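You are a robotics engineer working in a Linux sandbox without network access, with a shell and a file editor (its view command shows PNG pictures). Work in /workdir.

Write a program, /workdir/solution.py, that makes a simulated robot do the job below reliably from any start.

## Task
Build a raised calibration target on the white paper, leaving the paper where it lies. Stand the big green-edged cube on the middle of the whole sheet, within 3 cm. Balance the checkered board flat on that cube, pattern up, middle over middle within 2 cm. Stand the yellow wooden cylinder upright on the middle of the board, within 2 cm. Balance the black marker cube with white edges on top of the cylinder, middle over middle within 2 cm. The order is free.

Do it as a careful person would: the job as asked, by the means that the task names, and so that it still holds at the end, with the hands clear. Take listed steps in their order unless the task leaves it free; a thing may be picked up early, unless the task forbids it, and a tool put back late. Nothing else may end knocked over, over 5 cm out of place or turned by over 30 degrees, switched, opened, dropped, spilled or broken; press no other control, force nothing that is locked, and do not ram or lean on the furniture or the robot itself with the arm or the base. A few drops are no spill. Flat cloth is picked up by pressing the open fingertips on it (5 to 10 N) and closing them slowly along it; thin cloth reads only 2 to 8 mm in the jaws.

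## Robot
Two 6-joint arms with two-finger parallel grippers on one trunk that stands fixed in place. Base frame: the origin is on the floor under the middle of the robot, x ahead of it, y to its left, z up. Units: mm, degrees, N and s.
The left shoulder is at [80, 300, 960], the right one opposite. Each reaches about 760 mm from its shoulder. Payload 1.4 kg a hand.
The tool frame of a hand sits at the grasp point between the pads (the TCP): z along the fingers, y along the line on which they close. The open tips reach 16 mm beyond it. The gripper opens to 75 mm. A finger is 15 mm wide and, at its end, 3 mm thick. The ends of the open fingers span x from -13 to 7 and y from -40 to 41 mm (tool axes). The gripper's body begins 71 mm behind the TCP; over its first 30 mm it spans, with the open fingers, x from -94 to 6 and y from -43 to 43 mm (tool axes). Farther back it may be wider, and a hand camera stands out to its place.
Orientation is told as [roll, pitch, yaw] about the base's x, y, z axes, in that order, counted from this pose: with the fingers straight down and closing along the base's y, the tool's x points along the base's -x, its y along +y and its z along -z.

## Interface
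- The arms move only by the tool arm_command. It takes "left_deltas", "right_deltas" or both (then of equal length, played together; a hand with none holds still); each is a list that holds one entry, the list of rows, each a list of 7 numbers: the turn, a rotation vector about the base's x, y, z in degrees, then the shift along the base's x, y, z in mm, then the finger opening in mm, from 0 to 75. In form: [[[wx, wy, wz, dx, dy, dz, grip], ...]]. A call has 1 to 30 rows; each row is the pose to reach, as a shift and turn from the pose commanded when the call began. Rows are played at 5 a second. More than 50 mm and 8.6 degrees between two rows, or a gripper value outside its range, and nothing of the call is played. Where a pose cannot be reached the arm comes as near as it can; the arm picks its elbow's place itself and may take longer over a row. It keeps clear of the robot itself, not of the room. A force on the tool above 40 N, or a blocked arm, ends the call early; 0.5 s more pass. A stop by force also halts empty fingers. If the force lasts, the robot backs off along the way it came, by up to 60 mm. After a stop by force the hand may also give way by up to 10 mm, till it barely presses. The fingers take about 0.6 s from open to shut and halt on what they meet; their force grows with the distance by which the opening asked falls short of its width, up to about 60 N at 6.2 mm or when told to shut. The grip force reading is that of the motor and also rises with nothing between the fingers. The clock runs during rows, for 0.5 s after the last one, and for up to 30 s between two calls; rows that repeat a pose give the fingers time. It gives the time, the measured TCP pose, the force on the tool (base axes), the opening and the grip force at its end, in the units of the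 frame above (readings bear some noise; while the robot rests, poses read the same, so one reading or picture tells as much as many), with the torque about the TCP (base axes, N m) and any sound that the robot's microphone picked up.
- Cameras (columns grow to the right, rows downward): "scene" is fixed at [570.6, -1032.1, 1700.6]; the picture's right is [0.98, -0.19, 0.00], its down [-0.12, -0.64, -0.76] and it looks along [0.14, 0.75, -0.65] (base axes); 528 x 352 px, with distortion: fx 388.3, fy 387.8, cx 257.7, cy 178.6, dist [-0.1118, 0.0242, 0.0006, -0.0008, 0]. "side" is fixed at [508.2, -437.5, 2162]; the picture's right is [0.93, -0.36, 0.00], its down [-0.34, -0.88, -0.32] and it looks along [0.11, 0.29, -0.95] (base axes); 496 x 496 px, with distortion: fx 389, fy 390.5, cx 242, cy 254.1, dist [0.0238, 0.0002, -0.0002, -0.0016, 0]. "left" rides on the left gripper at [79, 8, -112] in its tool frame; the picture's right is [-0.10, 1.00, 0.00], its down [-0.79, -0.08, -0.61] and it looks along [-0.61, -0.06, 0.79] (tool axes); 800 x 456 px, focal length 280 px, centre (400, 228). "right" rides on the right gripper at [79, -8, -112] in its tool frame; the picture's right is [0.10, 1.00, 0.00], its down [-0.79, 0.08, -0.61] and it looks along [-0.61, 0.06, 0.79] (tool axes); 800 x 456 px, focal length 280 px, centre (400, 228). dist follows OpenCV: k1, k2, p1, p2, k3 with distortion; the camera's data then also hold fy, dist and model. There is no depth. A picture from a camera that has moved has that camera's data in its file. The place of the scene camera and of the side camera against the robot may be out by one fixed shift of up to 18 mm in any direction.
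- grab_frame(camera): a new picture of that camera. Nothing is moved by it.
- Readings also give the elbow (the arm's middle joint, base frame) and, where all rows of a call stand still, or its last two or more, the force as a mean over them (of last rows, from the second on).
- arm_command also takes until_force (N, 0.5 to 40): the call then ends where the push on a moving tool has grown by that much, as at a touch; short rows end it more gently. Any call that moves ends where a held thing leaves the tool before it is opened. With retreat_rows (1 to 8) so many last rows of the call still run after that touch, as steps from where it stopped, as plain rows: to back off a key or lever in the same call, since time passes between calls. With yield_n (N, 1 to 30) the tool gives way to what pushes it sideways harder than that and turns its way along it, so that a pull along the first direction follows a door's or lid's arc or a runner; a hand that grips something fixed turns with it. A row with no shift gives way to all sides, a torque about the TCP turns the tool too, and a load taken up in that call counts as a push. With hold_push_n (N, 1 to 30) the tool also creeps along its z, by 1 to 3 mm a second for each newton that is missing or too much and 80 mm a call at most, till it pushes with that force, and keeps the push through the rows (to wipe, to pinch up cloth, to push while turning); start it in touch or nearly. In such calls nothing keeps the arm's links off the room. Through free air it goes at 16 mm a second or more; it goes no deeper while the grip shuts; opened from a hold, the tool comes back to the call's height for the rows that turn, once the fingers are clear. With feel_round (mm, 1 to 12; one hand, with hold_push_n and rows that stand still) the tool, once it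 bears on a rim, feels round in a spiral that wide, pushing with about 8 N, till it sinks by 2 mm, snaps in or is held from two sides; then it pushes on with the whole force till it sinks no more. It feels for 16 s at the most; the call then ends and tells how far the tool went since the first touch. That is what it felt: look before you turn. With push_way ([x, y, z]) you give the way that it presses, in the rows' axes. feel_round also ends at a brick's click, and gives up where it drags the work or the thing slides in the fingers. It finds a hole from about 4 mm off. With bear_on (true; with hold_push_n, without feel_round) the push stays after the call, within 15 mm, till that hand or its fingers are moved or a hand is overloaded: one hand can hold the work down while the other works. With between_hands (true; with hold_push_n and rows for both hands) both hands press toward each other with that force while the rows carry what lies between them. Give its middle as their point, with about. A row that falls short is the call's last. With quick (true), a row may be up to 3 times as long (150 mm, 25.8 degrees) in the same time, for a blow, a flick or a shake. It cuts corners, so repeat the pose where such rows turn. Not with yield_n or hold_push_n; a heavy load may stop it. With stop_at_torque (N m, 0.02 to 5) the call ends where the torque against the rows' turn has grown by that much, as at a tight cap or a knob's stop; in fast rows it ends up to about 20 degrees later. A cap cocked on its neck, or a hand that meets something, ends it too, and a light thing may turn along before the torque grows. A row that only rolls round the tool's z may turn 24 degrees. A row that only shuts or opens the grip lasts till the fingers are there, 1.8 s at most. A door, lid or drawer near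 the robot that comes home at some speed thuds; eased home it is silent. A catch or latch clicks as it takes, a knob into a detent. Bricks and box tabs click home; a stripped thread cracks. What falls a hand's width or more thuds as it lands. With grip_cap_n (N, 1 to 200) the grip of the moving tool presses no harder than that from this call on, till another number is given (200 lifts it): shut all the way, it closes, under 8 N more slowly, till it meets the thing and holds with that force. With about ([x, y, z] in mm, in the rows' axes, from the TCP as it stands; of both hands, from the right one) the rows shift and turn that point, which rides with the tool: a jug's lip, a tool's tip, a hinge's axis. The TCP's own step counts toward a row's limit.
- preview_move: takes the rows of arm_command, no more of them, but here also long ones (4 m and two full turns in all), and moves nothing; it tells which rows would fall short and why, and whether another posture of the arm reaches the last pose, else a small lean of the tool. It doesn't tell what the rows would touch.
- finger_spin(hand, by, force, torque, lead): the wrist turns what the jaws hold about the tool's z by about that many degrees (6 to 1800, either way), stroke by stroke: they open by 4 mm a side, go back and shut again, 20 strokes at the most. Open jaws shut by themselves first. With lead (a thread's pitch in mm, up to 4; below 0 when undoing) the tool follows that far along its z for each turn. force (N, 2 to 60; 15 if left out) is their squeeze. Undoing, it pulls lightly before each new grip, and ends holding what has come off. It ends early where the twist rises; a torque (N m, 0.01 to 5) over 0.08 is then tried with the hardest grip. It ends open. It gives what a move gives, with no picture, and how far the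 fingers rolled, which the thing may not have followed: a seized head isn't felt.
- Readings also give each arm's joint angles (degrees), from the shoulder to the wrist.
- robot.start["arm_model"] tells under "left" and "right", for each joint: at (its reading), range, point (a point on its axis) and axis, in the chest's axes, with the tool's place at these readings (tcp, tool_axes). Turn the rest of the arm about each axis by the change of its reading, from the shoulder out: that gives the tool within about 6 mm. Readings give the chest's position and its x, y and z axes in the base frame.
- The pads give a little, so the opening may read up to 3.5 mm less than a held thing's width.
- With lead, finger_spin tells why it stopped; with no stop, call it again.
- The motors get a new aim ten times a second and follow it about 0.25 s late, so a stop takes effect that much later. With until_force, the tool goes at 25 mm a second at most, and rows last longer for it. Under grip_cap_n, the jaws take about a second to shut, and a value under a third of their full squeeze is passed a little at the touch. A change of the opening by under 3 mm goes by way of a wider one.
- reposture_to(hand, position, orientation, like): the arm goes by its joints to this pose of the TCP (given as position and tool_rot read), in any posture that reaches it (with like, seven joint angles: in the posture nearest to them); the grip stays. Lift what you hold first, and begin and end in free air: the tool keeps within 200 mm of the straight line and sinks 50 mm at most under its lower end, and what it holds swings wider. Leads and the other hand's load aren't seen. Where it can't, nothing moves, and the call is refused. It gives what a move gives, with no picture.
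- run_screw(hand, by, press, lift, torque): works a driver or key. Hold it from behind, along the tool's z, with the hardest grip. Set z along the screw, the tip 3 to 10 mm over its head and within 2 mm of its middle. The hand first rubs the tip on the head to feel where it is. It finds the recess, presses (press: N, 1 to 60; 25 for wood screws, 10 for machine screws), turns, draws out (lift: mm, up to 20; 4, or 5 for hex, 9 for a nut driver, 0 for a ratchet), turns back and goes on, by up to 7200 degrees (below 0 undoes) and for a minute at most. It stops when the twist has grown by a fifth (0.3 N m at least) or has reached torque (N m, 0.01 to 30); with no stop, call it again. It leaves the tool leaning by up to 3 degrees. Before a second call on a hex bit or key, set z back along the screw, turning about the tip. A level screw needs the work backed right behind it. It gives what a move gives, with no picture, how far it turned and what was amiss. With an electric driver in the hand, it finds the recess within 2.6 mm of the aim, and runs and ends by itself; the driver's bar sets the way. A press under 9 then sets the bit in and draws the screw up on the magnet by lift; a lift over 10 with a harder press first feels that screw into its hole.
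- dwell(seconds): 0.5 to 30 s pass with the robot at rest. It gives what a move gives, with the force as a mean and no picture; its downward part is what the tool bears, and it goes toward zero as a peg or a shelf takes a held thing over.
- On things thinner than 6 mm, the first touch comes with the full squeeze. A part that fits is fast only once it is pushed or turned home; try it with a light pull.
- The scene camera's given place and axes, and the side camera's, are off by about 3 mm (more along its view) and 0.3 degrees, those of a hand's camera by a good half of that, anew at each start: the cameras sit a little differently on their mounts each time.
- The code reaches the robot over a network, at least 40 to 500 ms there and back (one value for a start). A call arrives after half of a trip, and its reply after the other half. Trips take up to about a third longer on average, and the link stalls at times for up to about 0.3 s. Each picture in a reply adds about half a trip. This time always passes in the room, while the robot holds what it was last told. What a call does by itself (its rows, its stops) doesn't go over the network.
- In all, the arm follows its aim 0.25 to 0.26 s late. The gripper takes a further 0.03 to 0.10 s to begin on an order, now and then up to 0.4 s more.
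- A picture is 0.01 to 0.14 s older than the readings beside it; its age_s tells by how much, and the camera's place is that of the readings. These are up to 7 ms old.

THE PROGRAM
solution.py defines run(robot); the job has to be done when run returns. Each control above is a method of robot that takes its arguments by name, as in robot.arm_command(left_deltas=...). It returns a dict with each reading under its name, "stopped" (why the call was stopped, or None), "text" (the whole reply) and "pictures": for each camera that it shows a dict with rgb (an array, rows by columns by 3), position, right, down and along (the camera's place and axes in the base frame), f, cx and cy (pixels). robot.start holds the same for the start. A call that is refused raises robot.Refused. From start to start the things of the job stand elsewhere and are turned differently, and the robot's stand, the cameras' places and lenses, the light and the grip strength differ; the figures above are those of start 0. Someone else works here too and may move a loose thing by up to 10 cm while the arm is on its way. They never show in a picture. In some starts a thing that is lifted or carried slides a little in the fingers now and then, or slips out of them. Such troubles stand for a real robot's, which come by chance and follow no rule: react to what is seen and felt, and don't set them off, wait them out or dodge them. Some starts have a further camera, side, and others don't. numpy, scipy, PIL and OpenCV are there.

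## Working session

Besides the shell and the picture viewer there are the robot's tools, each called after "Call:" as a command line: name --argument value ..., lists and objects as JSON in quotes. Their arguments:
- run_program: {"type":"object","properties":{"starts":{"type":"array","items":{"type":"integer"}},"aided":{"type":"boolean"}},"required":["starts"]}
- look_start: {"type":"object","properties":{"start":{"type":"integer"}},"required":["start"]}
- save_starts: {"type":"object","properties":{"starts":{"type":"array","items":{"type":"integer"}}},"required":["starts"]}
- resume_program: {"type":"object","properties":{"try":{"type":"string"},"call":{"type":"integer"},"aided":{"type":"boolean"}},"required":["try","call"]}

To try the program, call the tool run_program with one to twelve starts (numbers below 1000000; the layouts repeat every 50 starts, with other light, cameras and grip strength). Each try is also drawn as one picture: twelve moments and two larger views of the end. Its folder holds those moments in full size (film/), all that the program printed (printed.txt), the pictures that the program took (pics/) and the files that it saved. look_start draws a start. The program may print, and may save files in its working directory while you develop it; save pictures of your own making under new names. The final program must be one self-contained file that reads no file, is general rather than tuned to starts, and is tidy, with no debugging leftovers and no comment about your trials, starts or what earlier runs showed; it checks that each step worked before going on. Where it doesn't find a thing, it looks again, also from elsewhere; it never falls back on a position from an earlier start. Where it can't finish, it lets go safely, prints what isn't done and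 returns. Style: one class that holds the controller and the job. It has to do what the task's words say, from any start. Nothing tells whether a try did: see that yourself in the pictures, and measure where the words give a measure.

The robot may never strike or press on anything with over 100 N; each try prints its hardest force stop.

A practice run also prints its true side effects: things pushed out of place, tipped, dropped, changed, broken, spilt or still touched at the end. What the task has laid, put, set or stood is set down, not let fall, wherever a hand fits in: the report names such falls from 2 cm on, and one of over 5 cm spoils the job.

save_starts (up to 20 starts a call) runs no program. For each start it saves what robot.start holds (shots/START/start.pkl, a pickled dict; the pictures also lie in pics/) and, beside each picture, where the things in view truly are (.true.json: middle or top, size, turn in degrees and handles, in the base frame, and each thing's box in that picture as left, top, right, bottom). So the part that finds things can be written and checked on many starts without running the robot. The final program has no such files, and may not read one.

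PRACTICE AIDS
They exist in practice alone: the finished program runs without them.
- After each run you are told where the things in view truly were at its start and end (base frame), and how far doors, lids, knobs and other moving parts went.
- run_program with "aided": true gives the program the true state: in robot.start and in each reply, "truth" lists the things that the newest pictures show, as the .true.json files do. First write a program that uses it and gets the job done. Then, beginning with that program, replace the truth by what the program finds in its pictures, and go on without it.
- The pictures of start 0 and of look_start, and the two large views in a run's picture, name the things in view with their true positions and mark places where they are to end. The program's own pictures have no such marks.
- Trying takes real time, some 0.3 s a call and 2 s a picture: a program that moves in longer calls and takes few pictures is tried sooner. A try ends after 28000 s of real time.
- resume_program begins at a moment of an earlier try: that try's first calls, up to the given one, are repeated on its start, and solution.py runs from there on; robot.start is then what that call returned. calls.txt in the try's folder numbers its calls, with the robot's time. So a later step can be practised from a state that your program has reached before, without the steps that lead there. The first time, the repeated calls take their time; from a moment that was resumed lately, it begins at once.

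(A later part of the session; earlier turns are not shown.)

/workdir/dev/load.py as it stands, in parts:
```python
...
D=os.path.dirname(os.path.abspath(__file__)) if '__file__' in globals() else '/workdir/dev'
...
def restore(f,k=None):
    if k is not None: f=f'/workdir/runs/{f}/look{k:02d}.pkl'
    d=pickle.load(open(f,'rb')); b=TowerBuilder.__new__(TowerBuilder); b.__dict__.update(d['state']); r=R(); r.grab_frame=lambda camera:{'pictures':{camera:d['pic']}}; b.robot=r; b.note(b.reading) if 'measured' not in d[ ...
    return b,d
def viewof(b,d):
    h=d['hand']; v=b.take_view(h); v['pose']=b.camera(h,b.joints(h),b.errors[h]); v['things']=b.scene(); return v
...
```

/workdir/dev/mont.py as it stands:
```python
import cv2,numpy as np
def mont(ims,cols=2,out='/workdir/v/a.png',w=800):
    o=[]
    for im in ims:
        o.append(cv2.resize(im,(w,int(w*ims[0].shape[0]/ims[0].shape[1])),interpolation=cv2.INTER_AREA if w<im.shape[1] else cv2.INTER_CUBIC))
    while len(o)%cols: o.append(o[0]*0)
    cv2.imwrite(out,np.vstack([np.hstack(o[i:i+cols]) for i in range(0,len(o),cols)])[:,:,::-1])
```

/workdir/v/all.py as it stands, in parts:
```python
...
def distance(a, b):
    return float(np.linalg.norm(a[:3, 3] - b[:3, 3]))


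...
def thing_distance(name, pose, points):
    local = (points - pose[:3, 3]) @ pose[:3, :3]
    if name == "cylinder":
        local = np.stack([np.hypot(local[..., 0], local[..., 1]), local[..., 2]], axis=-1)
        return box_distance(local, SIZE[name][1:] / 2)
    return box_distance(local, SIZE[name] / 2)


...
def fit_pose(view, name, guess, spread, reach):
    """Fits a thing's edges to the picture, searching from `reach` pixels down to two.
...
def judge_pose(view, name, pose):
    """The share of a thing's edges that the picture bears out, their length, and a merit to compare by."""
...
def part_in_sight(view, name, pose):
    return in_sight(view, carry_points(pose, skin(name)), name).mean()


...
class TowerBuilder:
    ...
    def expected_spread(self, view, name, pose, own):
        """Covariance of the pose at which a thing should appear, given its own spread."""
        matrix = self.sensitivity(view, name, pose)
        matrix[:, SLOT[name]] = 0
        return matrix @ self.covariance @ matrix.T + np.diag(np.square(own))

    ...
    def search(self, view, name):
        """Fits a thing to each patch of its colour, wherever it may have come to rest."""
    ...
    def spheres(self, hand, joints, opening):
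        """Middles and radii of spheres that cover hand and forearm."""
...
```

```bash
cd /workdir/runs; grep -B12 -A14 "Setback" 019_start6/log.txt | cut -c1-200; echo; grep -A32 "PLAN board pull" 019_start10/log.txt | cut -c1-170 | head -36
```

```text
[37 82s]    glide l miss [ 1.   1.5 -3.   0.2  0.2  0.1] F [-1.  0. -3.] w 59.7 at [629. -24. 904.] el 51
[38 82s] look12 l  pap[-3.7  8.7  0.1] gre[-3.2  9.5  0. ]t0/1 cyl[-0.3  7.7 -0. ] blu[ 0.8  8.4 -0.1] grip[ 0.2  0.  -0.1 -0.   0.  -0. ]
[39 85s]    glide l miss [-1.6 -2.4  1.4 -0.2 -0.  -0.4] F [ 4. -2. -1.] w 59.7 at [629. -24. 892.] el 54
[40 88s]    unload l miss [-0.4  0.4 -1.  -0.1  0.1  0.1] F [ 6. -3. -0.] w 59.7 at [627. -27. 894.] el 54
[41 90s]    fingers l 75.0 74.5 0.1
[42 93s]    glide l miss [ 0.7  0.1 -1.7  0.   0.5 -0.1] F [ 5. -4.  1.] w 74.5 at [587.  -1. 930.] el 71
[43 93s] look13 l  pap[-5.   7.6  0.2] gre[-5.1  8.6  0.2] cyl[-2.1  6.6  0. ] blu[-1.1  7.1 -0. ]
[43 93s] PLAN board pull right ease 1.03 pitch 9 heading 0 offsets [0.1 inf inf inf] grip 
[44 98s]    travel l miss [-0.9  0.5 -0.1 -0.   0.1 -0. ] F [1. 2. 2.] w 74.5 at [ 301.  506. 1027.] el 104
[45 102s]    travel r miss [-0.4 -0.6  4.4 -0.2 -0.3 -0. ] F [ 7. -1.  2.] w 74.9 at [ 515. -348.  932.] el 46
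[46 102s] look14 r  pap[-5.   7.5  0.3] boa[-2.6  5.8  0.2] gre[-5.1  8.5  0.1] blu[-1.1  6.8 -0. ]
[47 106s]    glide r miss [-0.4 -2.  31.6 -0.8 -2.7 -0.2] F [ 2. -0. 10.] w 74.8 at [ 515. -349.  900.] el 54
[47 106s] Setback the right hand is held up
[48 109s]    glide r miss [  1.3   1.4 -10.3   0.8   1.1   0.1] F [-7.  1. -3.] w 74.9 at [ 501. -350.  990.] el 40
[49 112s]    travel r miss [-0.7  0.1 -1.7  0.1  0.1 -0.2] F [ 2. -1.  2.] w 74.9 at [ 310. -508. 1041.] el 105
[50 117s]    travel r miss [ 2.1  0.5  0.1  0.2 -0.2 -0.2] F [2. 0. 2.] w 74.9 at [552. -50. 988.] el 54
[51 117s] look15 r  pap[-5.   7.8  0.3] gre[-5.   8.4  0.1]
[51 117s] PLAN board pull right ease 1.04 pitch 12 heading 0 offsets [0.4 inf inf inf] grip 
[52 122s]    travel r miss [-0.9 -0.5 -0.4  0.1  0.2 -0.1] F [-8.  0. -2.] w 74.9 at [ 514. -348.  932.] el 54
[53 122s] look16 r  pap[-5.1  7.7  0.3] boa[-2.8  6.   0.2] gre[-5.1  8.4  0.1] blu[-1.2  7.  -0. ]
[54 126s]    glide r miss [-0.4 -0.4 11.  -0.3 -0.9 -0.1] F [-2.  1.  1.] w 74.9 at [ 514. -348.  900.] el 62
[55 127s]    glide r miss [ 0.7 -0.6 -0.3 -0.1 -0.1 -0.1] F [-2.  1.  2.] w 74.9 at [ 514. -348.  900.] el 62
[56 130s]    glide r miss [-0.4  1.8 -3.   0.3 -0.1  0.4] F [0. 1. 3.] w 74.9 at [ 514. -348.  882.] el 67
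[57 132s]    glide r miss [-1.2  0.1 -3.   0.2  0.2  0. ] F [-5.  1. -1.] w 74.9 at [ 514. -348.  882.] el 66
[58 134s]    glide r miss [ 0.2  1.3 -0.5  0.   0.2 -0. ] F [-5.  0. -1.] w 74.9 at [ 514. -348.  882.] el 65
[59 134s] look17 r  pap[-5.   7.7  0.4] boa[-2.7  6.   0.2] gre[-5.   8.4  0. ]
[60 137s]    glide r miss [ 5.3 -0.4  1.3 -0.2 -1.   0.1] F [6. 1. 0.] w 74.9 at [ 454. -349.  882.] el 88

[43 94s] PLAN board pull right ease 1.04 pitch 21 heading 0 offsets [0.9 inf inf inf] grip 
[44 100s]    travel l miss [-0.2 -0.9  0.3 -0.1  0.3 -0.2] F [3. 2. 2.] w 74.7 at [ 297.  500. 1023.] el 104
[45 104s]    travel r miss [-0.4 -1.1 -0.5 -0.3  0.1  0.1] F [-1. -1.  0.] w 74.9 at [ 560. -287.  933.] el 53
[46 104s] look14 r  pap[-14.3   6.7   0.5] boa[-12.5   5.2   0.1] gre[-14.2   5.6   0.5] blu[-9.3  4.8 -0.1]
[46 104s] PLAN board pull right ease 0.90 pitch 30 heading -1 offsets [1.2 inf inf inf] grip 
[47 107s]    travel r miss [ 0.4 -0.6 -0.8 -0.1  0.3 -0.1] F [-8. -1. -1.] w 74.9 at [ 613. -270.  932.] el 43
[48 107s] look15 r  pap[-14.2   6.6   0.5] boa[-12.6   5.2   0.2] blu[-9.1  4.8 -0.1]
[49 110s]    glide r miss [ 0.   0.6 -0.5 -0.  -0.1  0. ] F [6. 1. 0.] w 74.9 at [ 613. -270.  900.] el 54
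[50 113s]    glide r miss [ 1.2 -1.1 -3.2  0.1  0.2 -0.2] F [1. 0. 2.] w 74.9 at [ 613. -270.  882.] el 57
[51 115s]    glide r miss [ 1.   0.3 -4.9 -0.1 -0.  -0. ] F [ 3.  0. -1.] w 74.9 at [ 613. -270.  882.] el 57
[52 118s]    glide r miss [-0.3 -1.   2.9 -0.1 -0.1  0.1] F [ 1.  0. -1.] w 74.9 at [ 613. -270.  882.] el 57
[53 120s]    glide r miss [ 1.2  0.9 -1.1  0.1 -0.2  0.1] F [-4. -1. -1.] w 74.9 at [ 613. -270.  882.] el 57
[54 120s] look16 r  pap[-14.1   6.5   0.5] boa[-12.8   5.2   0.3] blu[-8.9  4.6 -0.2]
[55 126s]    glide r miss [ 5.1 -0.8  2.1 -0.2 -0.9 -0.1] F [ 3. -0.  0.] w 74.9 at [ 429. -268.  882.] el 119
[56 128s]    glide r miss [ 2.2  0.3  3.   0.  -1.2 -0.1] F [ 2. -0.  0.] w 74.9 at [ 429. -268.  882.] el 120
[57 129s]    glide r miss [ 2.2 -1.1  2.5 -0.1 -0.4 -0.1] F [-3. -1.  0.] w 74.9 at [ 429. -268.  882.] el 119
[58 131s]    glide r miss [ 2.   0.9  2.   0.1 -0.4 -0.1] F [-1. -1.  2.] w 74.9 at [ 429. -268.  882.] el 119
[59 131s] look17 r  pap[-14.7   6.4   0.5] boa[-12.5   4.9   0.1] gre[-14.8   5.4   0.4]
[60 135s]    glide r miss [ 7.3  0.5  4.9 -0.1 -1.9 -0.1] F [ 4. -1.  1.] w 74.9 at [ 389. -268.  882.] el 128
[61 137s]    glide r miss [ 7.3 -0.8  3.8  0.  -2.1 -0.2] F [2. 2. 4.] w 74.9 at [ 389. -268.  882.] el 128
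[62 138s]    glide r miss [ 7.3  0.8  3.9  0.1 -1.8  0.1] F [-1. -1.  1.] w 74.9 at [ 389. -268.  882.] el 128
[63 140s]    glide r miss [ 7.  -0.7  3.6  0.2 -1.8 -0.2] F [-1.  0.  3.] w 74.9 at [ 389. -268.  882.] el 128
[64 140s] look18 r  pap[-15.9   6.3   0.5] boa[-14.5   3.5   0. ] gre[-15.7   5.1   0.4] mar[-14.9   4.1   0. ]
[65 143s]    glide r miss [-3.9 -0.4 -3.9  0.2  1.   0.3] F [-3. -0. -1.] w 74.9 at [ 401. -268.  888.] el 127
[66 146s]    glide r miss [-3.5  0.5 -0.6 -0.1  0.6 -0.1] F [ 0. -1. -3.] w 74.9 at [ 401. -268.  938.] el 118
[67 148s]    travel r miss [-0.8  0.2 -0.7 -0.2  0.3 -0.1] F [-2. -0. -1.] w 74.9 at [ 318. -263.  984.] el 100
[68 148s] look19 r  pap[-15.9   6.1   0.5] boa[-14.3   3.7   0. ] mar[-15.    4.1   0. ] edge 314.0
[68 148s] PLAN board pull right ease 0.90 pitch 9 heading 0 offsets [1.1 inf inf inf] grip 
[69 151s]    travel r miss [ 2.  -0.5 -0.9 -0.3  0.1  0.1] F [-4.  0. -1.] w 74.9 at [ 410. -269.  932.] el 89
[70 151s] look20 r  pap[-15.9   6.1   0.5] boa[-14.5   3.6   0.1] gre[-15.7   4.9   0.4] mar[-15.1   4.1   0. ]
[71 154s]    glide r miss [ 1.4 -0.3 -0.3 -0.1  0.2 -0.1] F [-0.  0.  1.] w 74.9 at [ 410. -269.  900.] el 95
[72 157s]    glide r miss [-2.6  1.6 -3.9  0.1  0.3  0. ] F [-1.  0.  2.] w 74.9 at [ 410. -269.  882.] el 99
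[73 159s]    glide r miss [-1.5 -0.3 -1.2 -0.4  0.4 -0.1] F [-3.  0. -1.] w 74.9 at [ 410. -269.  882.] el 98
[74 159s] look21 r  pap[-15.9   6.1   0.5] boa[-14.5   3.6   0.1] gre[-15.7   4.9   0.3] mar[-15.1   4.2   0. ]
[75 161s]    glide r miss [ 4.   0.3  0.8  0.  -0.9  0.3] F [ 4. -1.  0.] w 74.9 at [ 391. -269.  882.] el 103
[76 163s]    glide r miss [ 3.5 -0.   0.7  0.  -0.9  0.2] F [ 2. -0. -0.] w 74.9 at [ 391. -269.  882.] el 104
```

```bash
cd /workdir/runs; for s in 11 14 15 51; do echo == $s; sed -n '/PLAN board pull/,/PLAN board direct/p' 019_start$s/log.txt | grep -E "PLAN|travel r|glide" | awk '/PLAN/{print; n=0; next} {l[n++]=$0} /travel/{print}' | cut -c1-140; done; cd ../dev; python - <<'EOF'
exec(open('load.py').read())
np.set_printoptions(precision=2,suppress=True,linewidth=220)
for m in pickle.load(open('/workdir/runs/019_start6/moves.pkl','rb')):
    if m['n'] in (45,47,48,52,54,55): print(m['n'],'q0',m['q0'],'a0-q0',m['a0']-m['q0'],'goal',m['path'][-1],'q-goal',m['q']-m['path'][-1],'a-q',m['a']-m['q'],m['raw'])
EOF
```

```text
== 11
[43 97s] PLAN board pull right ease 1.04 pitch 45 heading 0 offsets [4.7 inf inf inf] grip 
[45 107s]    travel r miss [-1.3  0.4  1.1  0.1  0.3  0.1] F [-7. -0. -1.] w 75.0 at [ 681. -287.  931.] el 48
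[62 142s]    travel r miss [ 0.3 -0.  -1.   0.1  0.1  0.2] F [-3. -1. -1.] w 75.0 at [ 377. -282.  984.] el 88
[63 142s] PLAN board pull right ease 1.04 pitch 9 heading 0 offsets [4.4 inf inf inf] grip 
[64 146s]    travel r miss [-0.7  0.8 -2.9  0.1  0.5 -0.1] F [-6.  1. -0.] w 75.0 at [ 474. -289.  932.] el 70
[74 163s]    travel r miss [-3.3 -1.5 -1.   0.1  0.3  0.3] F [ 4. -1.  1.] w 75.0 at [ 377. -282.  984.] el 88
[75 163s] PLAN board direct left ease 0.99 pitch 82 heading -75 offsets [4.2 inf inf inf] grip [-59. -39.   0.]
== 14
[42 93s] PLAN board pull right ease 1.04 pitch 30 heading 0 offsets [6.2 inf inf inf] grip 
[44 103s]    travel r miss [-0.3 -0.1 -2.4 -0.2 -0.1 -0.1] F [-9. -0. -3.] w 74.9 at [ 606. -306.  932.] el 54
[61 137s]    travel r miss [ 0.5  0.8 -2.2 -0.1  0.1  0.1] F [-3. -1. -1.] w 74.9 at [ 378. -299.  984.] el 87
[62 137s] PLAN board pull right ease 1.04 pitch 9 heading 0 offsets [5.9 inf inf inf] grip 
[63 140s]    travel r miss [ 1.4  1.   0.3  0.1  0.  -0.2] F [-6. -0. -1.] w 74.9 at [ 469. -307.  932.] el 71
[73 157s]    travel r miss [-0.7 -0.2  1.3 -0.  -0.2 -0.1] F [ 1. -0. -2.] w 74.9 at [ 392. -299.  985.] el 73
[74 157s] PLAN board direct left ease 0.87 pitch 69 heading -59 offsets [5.7 inf inf inf] grip [-59. -39.   0.]
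== 15
[42 87s] PLAN board pull right ease 1.04 pitch 22 heading 0 offsets [1.7 inf inf inf] grip 
[44 96s]    travel r miss [-0.1 -0.2 -2.5  0.2  0.1  0.1] F [-6.  0. -1.] w 75.0 at [ 568. -346.  933.] el 50
[45 96s] PLAN board pull right ease 1.04 pitch 34 heading 0 offsets [1.7 inf inf inf] grip 
[46 101s]    travel r miss [-0.5  0.6 -3.9 -0.   0.5  0. ] F [ 1. -1.  2.] w 75.0 at [ 621. -270.  932.] el 52
[63 135s]    travel r miss [-1.5  1.4 -1.3  0.2  0.3 -0. ] F [-2. -1. -2.] w 75.0 at [ 381. -264.  984.] el 86
[64 135s] PLAN board pull right ease 1.04 pitch 9 heading 0 offsets [2.3 inf inf inf] grip 
[65 138s]    travel r miss [-0.4 -0.9 -0.4 -0.2  0.4  0.1] F [-5. -0. -2.] w 75.0 at [ 475. -270.  932.] el 68
[75 156s]    travel r miss [-0.1  0.5  1.4  0.1 -0.1  0. ] F [ 0. -0. -3.] w 75.0 at [ 395. -263.  985.] el 71
[76 156s] PLAN board direct left ease 0.99 pitch 83 heading -89 offsets [2.5 inf inf inf] grip [-59. -39.   0.]
== 51
[42 90s] PLAN board pull right ease 1.04 pitch 18 heading 0 offsets [6.4 inf inf inf] grip 
[44 100s]    travel r miss [-2.   1.4 -1.  -0.1  0.4  0. ] F [-6. -1. -1.] w 75.0 at [ 554. -277.  932.] el 51
[63 135s]    travel r miss [-2.4  0.5 -1.7 -0.   0.5  0.1] F [ 0.  0. -2.] w 75.0 at [ 384. -271.  984.] el 86
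[64 135s] PLAN board pull right ease 1.04 pitch 9 heading 0 offsets [5.2 inf inf inf] grip 
[65 138s]    travel r miss [-0.3  1.1  1.5 -0.2 -0.1  0.1] F [-5. -0. -2.] w 75.0 at [ 473. -279.  932.] el 70
[75 155s]    travel r miss [-1.   0.  -0.3  0.1  0.1 -0. ] F [ 0. -1. -2.] w 75.0 at [ 401. -270.  985.] el 70
[76 155s] PLAN board direct left ease 0.98 pitch 82 heading -75 offsets [5.2 inf inf inf] grip [-59. -39.   0.]
45 q0 [-39.69 -10.41 105.75  49.56  -0.18  -0.25] a0-q0 [-0.51 -0.05 -0.33  0.06  0.46  0.52] goal [-5.14 48.54 46.64 76.53 -2.13  5.38] q-goal [-0.03 -0.44 -0.22  0.31 -0.16  0.03] a-q [ 0.23 -0.33  0.59 -0.52 -0.13  0.12] [-5.2, 48.3, 0.0, 46.1, 77.0, 92.3, -5.4]
47 q0 [-5.15 48.07 46.51 76.79 -2.26  5.42] a0-q0 [ 0.21 -0.31  0.5  -0.48 -0.16  0.11] goal [-5.21 47.39 55.71 68.46 -2.11  5.43] q-goal [-0.08 -3.3  -1.36  1.91 -0.54 -0.04] a-q [-0.12  2.66  1.86 -2.39  0.83  0.21] [-5.3, 44.2, 0.0, 54.2, 70.4, 92.6, -5.4]
48 q0 [-5.28 44.09 54.35 70.37 -2.65  5.39] a0-q0 [-0.12  2.66  1.86 -2.39  0.83  0.21] goal [-5.39 44.07 40.72 84.01 -2.63  5.49] q-goal [-0.06  1.22  0.27 -0.33  0.68 -0.02] a-q [-0.14  0.72 -0.64  0.56  0.15  0.29] [-5.4, 45.3, 0.0, 40.9, 83.7, 91.9, -5.4]
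52 q0 [27.1  40.31 54.82 45.88 -3.42 -1.44] a0-q0 [ 0.25  0.48  0.09 -0.29 -0.29 -0.14] goal [-5.35 43.79 54.58 70.07 -1.74  5.48] q-goal [-0.08  0.08 -0.05  0.22  0.01 -0.05] a-q [-0.12  0.69 -0.33  0.02  0.28  0.32] [-5.4, 44.0, 0.0, 54.3, 70.4, 91.7, -5.5]
54 q0 [-5.42 43.81 54.63 70.26 -1.69  5.49] a0-q0 [-0.13  0.74 -0.43  0.05  0.24  0.26] goal [-5.46 43.39 62.59 62.51 -1.81  5.49] q-goal [ 0.01 -1.31 -0.21  0.57 -0.21 -0.06] a-q [-0.21  0.7   0.59 -0.81 -0.08  0.3 ] [-5.5, 42.2, 0.0, 62.1, 63.2, 92.0, -5.4]
55 q0 [-5.45 42.09 62.38 63.09 -2.01  5.43] a0-q0 [-0.21  0.7   0.59 -0.81 -0.08  0.3 ] goal [-5.46 43.39 62.59 62.51 -1.81  5.49] q-goal [-0.04  0.07 -0.05 -0.15 -0.08 -0.  ] a-q [-0.17  0.7   0.63 -0.66  0.36  0.31] [-5.5, 43.6, 0.0, 62.3, 62.5, 91.9, -5.4]
```

View /workdir/runs/019_start6/film.png

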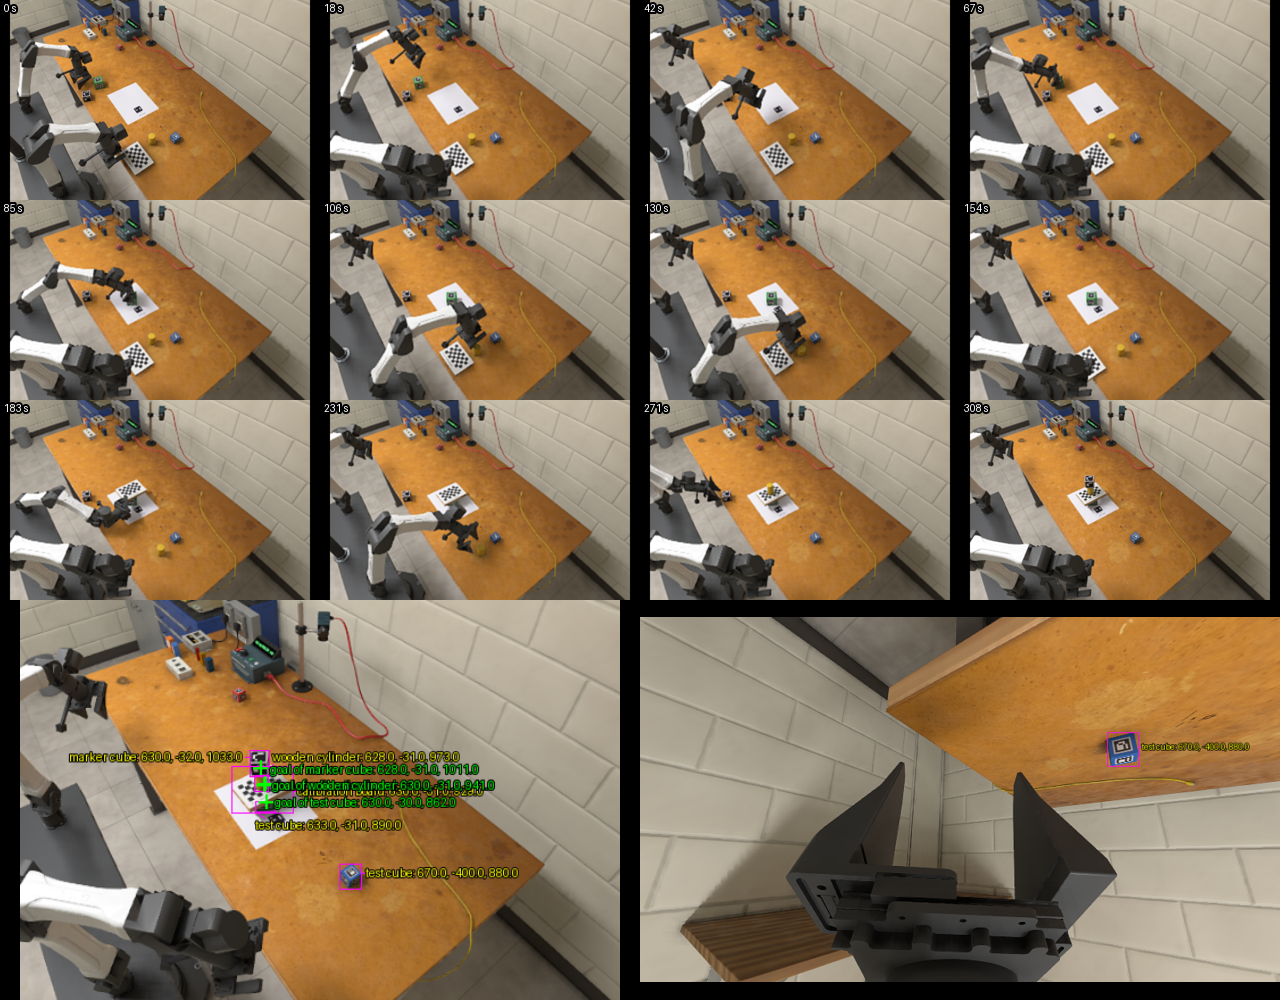

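```bash
cd /workdir/dev; python - <<'EOF'
exec(open('load.py').read())
ims=[cv2.imread('/workdir/runs/019_start6/film/'+f) for f in sorted(os.listdir('/workdir/runs/019_start6/film')) if '106s' in f or '130s' in f]
ims=[cv2.resize(i[150:350,190:450],None,fx=2.5,fy=2.5,interpolation=cv2.INTER_CUBIC) for i in ims]
a=np.hstack(ims); l=cv2.resize(np.hstack([cv2.imread('/workdir/runs/019_start6/look%d.jpg'%k) for k in (14,17)]),(a.shape[1],370))
cv2.imwrite('/workdir/v/a.png',np.vstack([a,l]))
for k in range(13,26):
    b,d=restore('019_start6',k); T=d['truth']; print(k,T.get('cylinder',{}).get('centre'),b.things['cylinder'][:3,3] if 'cylinder' in b.things else '')
b,d=restore('019_start6',14)
M=pickle.load(open('/workdir/runs/019_start6/moves.pkl','rb'))
for m in M:
    if m['n'] in (47,54,56):
        P,R=b.spheres('right',m['q'],75); D=thing_distance('cylinder',b.things['cylinder'],P)-R; i=D.argmin(); print(m['n'],D.min(),i,P[i],R[i], 'shoulder path',m['path'][:,1])
EOF
```

```text
13 [561.0, -341.0, 895.0] [ 560.7 -333.3  895. ]
14 [544.0, -406.0, 895.0] [ 558.9 -334.4  895. ]
15 [545.0, -406.0, 895.0] [ 558.8 -334.4  895. ]
16 [545.0, -406.0, 895.0] [ 558.8 -334.1  895. ]
17 [559.0, -424.0, 897.0] [ 558.7 -334.2  895. ]
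18 [559.0, -420.0, 895.0] [ 558.8 -334.2  895. ]
19 [559.0, -420.0, 895.0] [ 558.7 -334.1  895. ]
20 [559.0, -420.0, 895.0] [ 558.7 -334.1  895. ]
21 [559.0, -420.0, 895.0] [ 558.3 -334.4  895. ]
22 [559.0, -420.0, 895.0] [ 558.3 -334.4  895. ]
23 [559.0, -420.0, 895.0] [ 558.3 -334.5  895. ]
24 [559.0, -420.0, 895.0] [ 558.3 -334.4  895. ]
25 [559.0, -420.0, 895.0] [ 558.3 -334.5  895. ]
47 18.554875866991573 0 [ 527.4 -311.2  921.5] 2.5 shoulder path [48.1 47.9 47.8 47.7 47.6 47.5 47.5 47.4 47.4 47.4 47.4 47.4 47.4]
54 18.711165268730305 0 [ 527.6 -310.8  902.1] 2.5 shoulder path [43.8 43.7 43.6 43.6 43.5 43.5 43.4 43.4 43.4 43.4 43.4 43.4]
56 8.776822573717116 12 [ 553.3 -300.8  939.8] 10.0 shoulder path [43.5 43.5 43.5 43.5 43.6 43.7 43.7]
```

View /workdir/v/a.png

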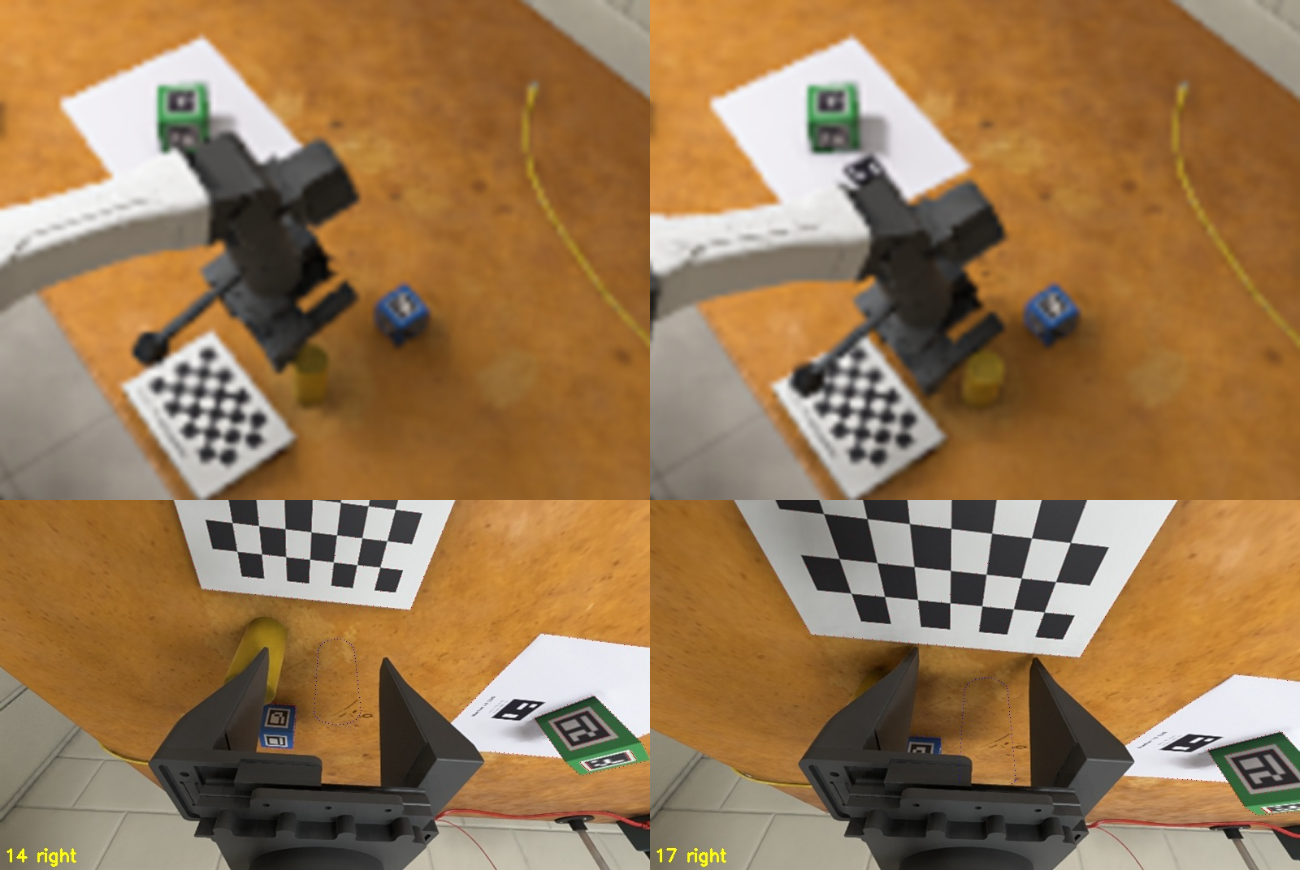

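```bash
cd /workdir/dev; cat > b2.py <<'EOF'
exec(open('load.py').read())
import re
from multiprocessing import Pool
def one(r):
    out=[]; log=open(f'/workdir/runs/{r}/log.txt').read(); last={}
    for f in sorted(glob.glob(f'/workdir/runs/{r}/look*.pkl')):
        k=int(f[-6:-4]); line=re.search(r'look%d [lr] (.*)'%k,log)[1]
        b,d=restore(f); T=d['truth']
        for n,t in T.items():
            if n in last and n not in [h[0] for h in b.held.values()] and np.linalg.norm(np.array(t['centre'])-last[n])>12 and t['centre'][2]<900 and last[n][2]<900: out.append(('MOVED',r,k,n,np.round(t['centre']-last[n])))
            last[n]=np.array(t['centre'])
        for h in b.held.values(): last.pop(h[0],None)
        un=[n for n in b.things if n[:3] not in line and n!='paper']
        if not un: continue
        v=viewof(b,d)
        for n in un:
            p=b.things[n]; ps=part_in_sight(v,n,p)
            if ps<0.6: continue
            sp=b.expected_spread(v,n,p,[3,3,1,1,1,3]); fits=[fit_pose(v,n,p,sp,px) for px in (4,9)]
            j=judge_pose(v,n,p); err=np.linalg.norm(p[:3,3]-T[n]['centre']) if n in T else -1
            out.append(('UNSEEN',r,k,n,'dist %d'%distance(p,v['pose']),'part %.2f'%ps,'share %.2f'%j['share'],'len %d'%j['length'],'fit %.2f'%max([f['share'] for f in fits if f]+[0]),'err %d'%err))
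    return out
with Pool(2) as P:
    for o in P.map(one,sorted(os.path.basename(r) for a in sys.argv[1:] for r in glob.glob(f'/workdir/runs/{a}'))):
        for l in o: print(*l)
EOF
OMP_NUM_THREADS=1 python b2.py '019_*' '014_start1[3-9]' '014_start2*' > ../v/b2.txt; grep MOVED ../v/b2.txt; grep -c UNSEEN ../v/b2.txt; grep UNSEEN ../v/b2.txt | sort -k14 -n | head -50
```

```text
MOVED 014_start13 2 blue [-178. -915.    0.]
MOVED 014_start13 15 board [-108.    0.    0.]
MOVED 014_start16 2 blue [-196. -915.    0.]
MOVED 014_start16 15 board [-59.   0.   0.]
MOVED 014_start17 2 blue [-190. -915.    0.]
MOVED 014_start17 15 board [-50.   2.   0.]
MOVED 014_start18 2 blue [-175. -915.    0.]
MOVED 014_start18 10 blue [175. 915.   0.]
MOVED 014_start18 11 blue [-175. -915.    0.]
MOVED 014_start18 21 board [-125.   -2.    0.]
MOVED 014_start20 15 board [-31.   1.   0.]
MOVED 014_start21 9 blue [178. 915.   0.]
MOVED 014_start21 11 blue [-178. -915.    0.]
MOVED 014_start21 14 board [-17. -71.   0.]
MOVED 014_start21 17 board [-37.   1.   0.]
MOVED 014_start22 14 board [81. 28.  0.]
MOVED 014_start22 16 board [-116.    0.    0.]
MOVED 014_start26 2 blue [-184. -915.    0.]
MOVED 014_start26 10 blue [184. 915.   0.]
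MOVED 014_start26 11 blue [-184. -915.    0.]
MOVED 014_start26 15 board [-38.   1.   0.]
MOVED 014_start29 15 board [-162.   -3.    0.]
MOVED 014_start29 27 cylinder [-42. -62.   0.]
MOVED 019_start10 2 blue [-163. -915.    0.]
MOVED 019_start10 10 blue [163. 915.   0.]
MOVED 019_start10 11 blue [-163. -915.    0.]
MOVED 019_start10 14 board [54. 19.  0.]
MOVED 019_start10 17 board [-169.    0.    0.]
MOVED 019_start10 18 board [-33.   0.   0.]
MOVED 019_start11 9 blue [136. 938.   0.]
MOVED 019_start11 11 blue [-136. -938.    0.]
MOVED 019_start11 16 board [-174.   -2.    0.]
MOVED 019_start11 17 board [-31.   0.   0.]
MOVED 019_start11 21 board [-12.   1.   0.]
MOVED 019_start12 16 board [-41.  -1.   0.]
MOVED 019_start14 9 blue [174. 915.   0.]
MOVED 019_start14 10 blue [-174. -915.    0.]
MOVED 019_start14 16 board [-101.   -1.    0.]
MOVED 019_start14 17 board [-34.   0.   0.]
MOVED 019_start15 9 blue [171. 915.   0.]
MOVED 019_start15 10 blue [-171. -915.    0.]
MOVED 019_start15 14 board [54. 77.  0.]
MOVED 019_start15 17 board [-110.   -1.    0.]
MOVED 019_start15 18 board [-34.   0.   0.]
MOVED 019_start23 9 blue [199. 915.   0.]
MOVED 019_start23 11 blue [-199. -915.    0.]
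MOVED 019_start23 16 board [-56.   0.   0.]
MOVED 019_start50 16 board [-34.  -1.   0.]
MOVED 019_start51 1 blue [186. 915.   0.]
MOVED 019_start51 2 blue [-186. -915.    0.]
MOVED 019_start51 16 board [-44.   0.   0.]
MOVED 019_start51 17 board [-36.   0.   0.]
MOVED 019_start52 17 board [-44.   1.   0.]
MOVED 019_start52 18 board [-40.   0.   0.]
MOVED 019_start6 1 blue [180. 915.   0.]
MOVED 019_start6 2 blue [-180. -915.    0.]
MOVED 019_start6 10 blue [180. 915.   0.]
MOVED 019_start6 11 blue [-180. -915.    0.]
MOVED 019_start6 14 cylinder [-17. -65.   0.]
MOVED 019_start6 17 cylinder [ 14. -18.   2.]
MOVED 019_start6 18 board [-48.   0.   0.]
MOVED 019_start60 2 blue [-163. -915.    0.]
MOVED 019_start60 10 blue [163. 915.   0.]
MOVED 019_start60 11 blue [-163. -915.    0.]
MOVED 019_start60 16 board [-116.    0.    0.]
MOVED 019_start60 17 board [-34.   1.   0.]
MOVED 019_start9 16 board [-23.   0.   0.]
148
UNSEEN 014_start13 12 board dist 437 part 1.00 share 0.00 len 0 fit 0.00 err 3
UNSEEN 014_start13 17 board dist 176 part 0.80 share 0.00 len 98 fit 0.00 err 3
UNSEEN 014_start13 22 board dist 242 part 0.81 share 0.00 len 0 fit 0.00 err 2
UNSEEN 014_start13 9 board dist 757 part 0.90 share 0.00 len 0 fit 0.00 err 3
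UNSEEN 014_start16 22 board dist 255 part 0.97 share 0.00 len 0 fit 0.00 err 6
UNSEEN 014_start16 24 board dist 355 part 0.79 share 0.00 len 0 fit 0.00 err 6
UNSEEN 014_start17 13 board dist 473 part 0.61 share 0.00 len 0 fit 0.00 err 16
UNSEEN 014_start17 17 board dist 198 part 0.97 share 0.00 len 0 fit 0.00 err 17
UNSEEN 014_start17 22 board dist 253 part 0.97 share 0.00 len 0 fit 0.00 err 15
UNSEEN 014_start18 25 board dist 187 part 0.91 share 0.00 len 0 fit 0.00 err 7
UNSEEN 014_start18 30 board dist 248 part 0.94 share 0.00 len 0 fit 0.00 err 11
UNSEEN 014_start18 32 board dist 328 part 1.00 share 0.00 len 0 fit 0.00 err 11
UNSEEN 014_start18 33 board dist 296 part 0.64 share 0.00 len 0 fit 0.00 err 11
UNSEEN 014_start18 37 board dist 318 part 0.71 share 0.00 len 0 fit 0.00 err 11
UNSEEN 014_start20 2 blue dist 581 part 0.85 share 0.00 len 85 fit 0.00 err 12
UNSEEN 014_start20 22 board dist 263 part 1.00 share 0.00 len 0 fit 0.00 err 10
UNSEEN 014_start21 24 board dist 214 part 0.80 share 0.00 len 0 fit 0.00 err 5
UNSEEN 014_start22 18 board dist 187 part 0.91 share 0.00 len 0 fit 0.00 err 13
UNSEEN 014_start22 23 board dist 242 part 0.91 share 0.00 len 0 fit 0.00 err 10
UNSEEN 014_start22 27 board dist 399 part 0.91 share 0.00 len 0 fit 0.00 err 11
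UNSEEN 014_start22 28 board dist 400 part 0.83 share 0.00 len 0 fit 0.00 err 11
UNSEEN 014_start22 30 board dist 401 part 0.97 share 0.00 len 0 fit 0.00 err 11
UNSEEN 014_start22 31 board dist 362 part 0.69 share 0.00 len 0 fit 0.00 err 11
UNSEEN 014_start26 22 board dist 247 part 0.93 share 0.00 len 0 fit 0.00 err 7
UNSEEN 014_start29 20 board dist 175 part 0.80 share 0.00 len 72 fit 0.00 err 10
UNSEEN 014_start29 25 board dist 232 part 0.80 share 0.00 len 0 fit 0.00 err 8
UNSEEN 014_start29 27 board dist 393 part 0.91 share 0.00 len 0 fit 0.00 err 8
UNSEEN 014_start29 27 cylinder dist 195 part 1.00 share 0.00 len 341 fit 0.00 err 79
UNSEEN 014_start29 28 blue dist 497 part 0.70 share 0.00 len 73 fit 0.00 err 9
UNSEEN 019_start10 30 board dist 220 part 0.80 share 0.00 len 0 fit 0.00 err 19
UNSEEN 019_start11 24 board dist 187 part 0.93 share 0.00 len 0 fit 0.00 err 8
UNSEEN 019_start11 29 board dist 248 part 0.94 share 0.00 len 0 fit 0.00 err 9
UNSEEN 019_start11 31 board dist 347 part 0.79 share 0.00 len 0 fit 0.00 err 10
UNSEEN 019_start12 10 board dist 729 part 1.00 share 0.00 len 0 fit 0.00 err 5
UNSEEN 019_start12 24 board dist 258 part 0.94 share 0.00 len 0 fit 0.00 err 8
UNSEEN 019_start12 32 blue dist 497 part 1.00 share 0.00 len 165 fit 0.00 err 6
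UNSEEN 019_start12 9 board dist 765 part 1.00 share 0.00 len 0 fit 0.00 err 5
UNSEEN 019_start14 29 board dist 254 part 0.97 share 0.00 len 0 fit 0.00 err 13
UNSEEN 019_start14 36 blue dist 555 part 1.00 share 0.00 len 159 fit 0.00 err 11
UNSEEN 019_start14 36 green dist 418 part 0.61 share 0.00 len 163 fit 0.00 err 12
UNSEEN 019_start14 37 blue dist 510 part 1.00 share 0.00 len 187 fit 0.00 err 11
UNSEEN 019_start14 37 green dist 359 part 0.89 share 0.00 len 301 fit 0.00 err 12
UNSEEN 019_start15 25 board dist 176 part 0.80 share 0.00 len 0 fit 0.00 err 7
UNSEEN 019_start15 30 board dist 233 part 0.80 share 0.00 len 0 fit 0.00 err 8
UNSEEN 019_start15 32 board dist 396 part 0.99 share 0.00 len 0 fit 0.00 err 8
UNSEEN 019_start15 33 board dist 353 part 0.79 share 0.00 len 0 fit 0.00 err 8
UNSEEN 019_start23 11 board dist 469 part 0.74 share 0.24 len 32 fit 0.00 err 2
UNSEEN 019_start23 12 board dist 465 part 0.77 share 0.00 len 0 fit 0.00 err 2
UNSEEN 019_start23 19 board dist 183 part 0.91 share 0.00 len 0 fit 0.00 err 1
UNSEEN 019_start23 24 board dist 247 part 0.94 share 0.00 len 0 fit 0.00 err 3
```

```bash
cd /workdir; ls dev; wc -l dev/p*.py solution.py; cat dev/mk.sh; cat dev/devwrap.py
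```

```text
a1.py
a2.py
a3.py
a4.py
a5.py
a6.py
a7.py
b1.py
b2.py
devwrap.py
e1.py
e2.py
e3.py
e4.py
err.pkl
kin0.py
load.py
m1.py
m2.py
m3.py
m4.py
m5.py
m6.py
mk.sh
mont.py
old
p1_geometry.py
p2_vision.py
p3_sense.py
p4_plan.py
p5_move.py
p6_job.py
t1.py
t2.py
t3.py
t4.py
t5.py
t6.py
vis0.py
x1.py
x2.py
x3.py
x3h.py
x4.py
   342 dev/p1_geometry.py
   304 dev/p2_vision.py
   235 dev/p3_sense.py
   257 dev/p4_plan.py
   125 dev/p5_move.py
   309 dev/p6_job.py
  1646 solution.py
  3218 total
cd /workdir/dev; cat p[0-9]_*.py > ../solution.py; [ "$1" = final ] || cat devwrap.py >> ../solution.py; python -c "import ast;ast.parse(open('/workdir/solution.py').read())"


import pickle, time, traceback
np.set_printoptions(precision=1,suppress=True,linewidth=200)
def true_things(T):
    o={}
    for t in T or []:
        n={'calibration board':'board','marker cube':'marker','wooden cylinder':'cylinder','paper sheet':'paper','test cube':'green'}.get(t['name'])
        if n=='green' and t['size'][0]<50: n='blue' if t['size'][0]>35 else None
        if n: o[n]=t
    return o
class Spy:
    def __init__(s,r): s.r=r; s.start=r.start; s.Refused=r.Refused; s.n=0; s.last=None
    def arm_command(s,**k): s.n+=1; return s.r.arm_command(**k)
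    def reposture_to(s,**k): s.n+=1; return s.r.reposture_to(**k)
    def grab_frame(s,**k): s.n+=1; s.last=s.r.grab_frame(**k); return s.last
class Dev(TowerBuilder):
    def report(s): print('offsets',np.array([s.offset(n) for n in LAYERS]))
    log=[]; k=0
    def say(s,*a): print('[%d %.0fs]'%(s.robot.n,s.reading['time_s']),*a,file=open('log.txt','a'))
    def attempt(s,step,*a):
        def logged():
            try: return step(*a)
            except RuntimeError as e: s.say('Setback',e); raise
        return super().attempt(logged)
    def take_view(s,hand):
        s.view=super().take_view(hand)
        return s.view
    def follow(s,hand,path,speed,bearing_load=True):
        q0=s.joints(hand); a0=arm_joints(inverse(FOOT[hand])@s.command[hand])
        try: super().follow(hand,path,speed,bearing_load)
        finally:
            s.log.append(dict(hand=hand,path=path,speed=speed,q0=q0,a0=a0,q=s.joints(hand),a=arm_joints(inverse(FOOT[hand])@s.command[hand]),held=s.held.get(hand),sag=s.sag[hand].copy(),bl=bearing_load,raw=s.reading[hand+'_joint angles'],n=s.robot.n))
            pickle.dump(s.log,open('moves.pkl','wb'))
    def play(s,hand,poses,openings):
        t=super().play(hand,poses,openings)
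        if t: s.say('TROUBLE',t,len(poses),[l for l in s.reading['text'].split('\n') if 'reach' in l or 'sound' in l or 'hear' in l])
        return t
    def restate(s,hand,pose):
        t=s.reading['time_s']; m=s.measured[hand]; super().restate(hand,pose); s.say('RESTATE',hand,'dt %.1f'%(s.reading['time_s']-t),'moved',step_between(m,s.measured[hand]),'dev',step_between(s.measured[hand],pose),s.reading['stopped'])
    def look(s,hand,*w):
        import copy
        state=copy.deepcopy({k:v for k,v in s.__dict__.items() if k not in ('robot','view','reading')}); state['reading']={k:v for k,v in s.reading.items() if k!='pictures'}
        held=dict(s.held); seen=super().look(hand,*w); T=true_things(s.robot.last.get('truth')); sc=s.scene(); o=''
        for n in SIZE:
            if n in seen:
                o+=' '+n[:3]
                if n in T: o+=str(sc[n][:3,3]-T[n]['centre'])+('t%d/%s'%(tilt(likest(n,sc[n],np.eye(4))),T[n].get('tilt')) if T[n].get('tilt') else '')
        for h,(n,g) in s.held.items(): o+=' grip%s'%step_between(inverse(held[h][1]),inverse(g))
        if 'edge' in seen: o+=' edge %.1f'%s.edge
        pic=s.robot.last['pictures'][hand]; im=pic['rgb'].copy()
        for n,p in sc.items():
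            for j,(ch,e) in enumerate(edge_sets(s.view,n,p)):
                for u in project(s.view,e[:,:3])[0] if len(e) else []: cv2.circle(im,(int(round(u[0])),int(round(u[1]))),0,((255,0,0) if n in seen else (0,0,255)),-1)
        cv2.putText(im,'%d %s'%(s.k,hand),(5,445),0,.7,(255,255,0),2)
        cv2.imwrite('look%02d.jpg'%s.k,im[:,:,::-1],[cv2.IMWRITE_JPEG_QUALITY,92])
        pickle.dump(dict(state=state,hand=hand,wanted=w,pic=pic,truth=T),open('look%02d.pkl'%s.k,'wb'))
        s.say('look%d'%s.k,hand[0],o); s.k+=1
        return seen
    def tell(s,tag,hand,tool):
        s.say('  ',tag,hand[0],'miss',step_between(tool,s.tool(hand)),'F',np.array(s.reading[hand+'_ft_force']).round(),'w',s.width(hand),'at',tool[:3,3].round(),'el %d'%s.joints(hand)[2])
    def glide(s,hand,tool,speed,bearing_load=True): super().glide(hand,tool,speed,bearing_load); s.tell('glide' if bearing_load else 'unload',hand,tool)
    def travel(s,hand,goal,may_clear=True): super().travel(hand,goal,may_clear); s.tell('travel',hand,s.links(hand,goal)[-1])
    def set_fingers(s,hand,*o): super().set_fingers(hand,*o); s.say('   fingers',hand[0],o[-1],s.width(hand),s.reading[hand+'_grip_force'])
    def plan_step(s,name):
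        p=super().plan_step(name)
        if 'hand' not in p: s.say('NO PLAN',name); return p
        t=p['stroke'][0] if 'stroke' in p else p['tool']
        s.say('PLAN',p['name'],'pull' if 'stroke' in p else 'relay' if p.get('relay') else 'direct',p['hand'],'ease %.2f pitch %d heading %d'%(p['ease'],np.degrees(np.arccos(-t[2,2])),bearing(t[:3,2])),'offsets',np.array([s.offset(n) for n in LAYERS]),'grip',p['grip'][:3,3] if 'grip' in p else '')
        return p
def run(robot):
    b=Dev(Spy(robot))
    b.build()
    b.say('END offsets',np.array([b.offset(n) for n in LAYERS]))
```

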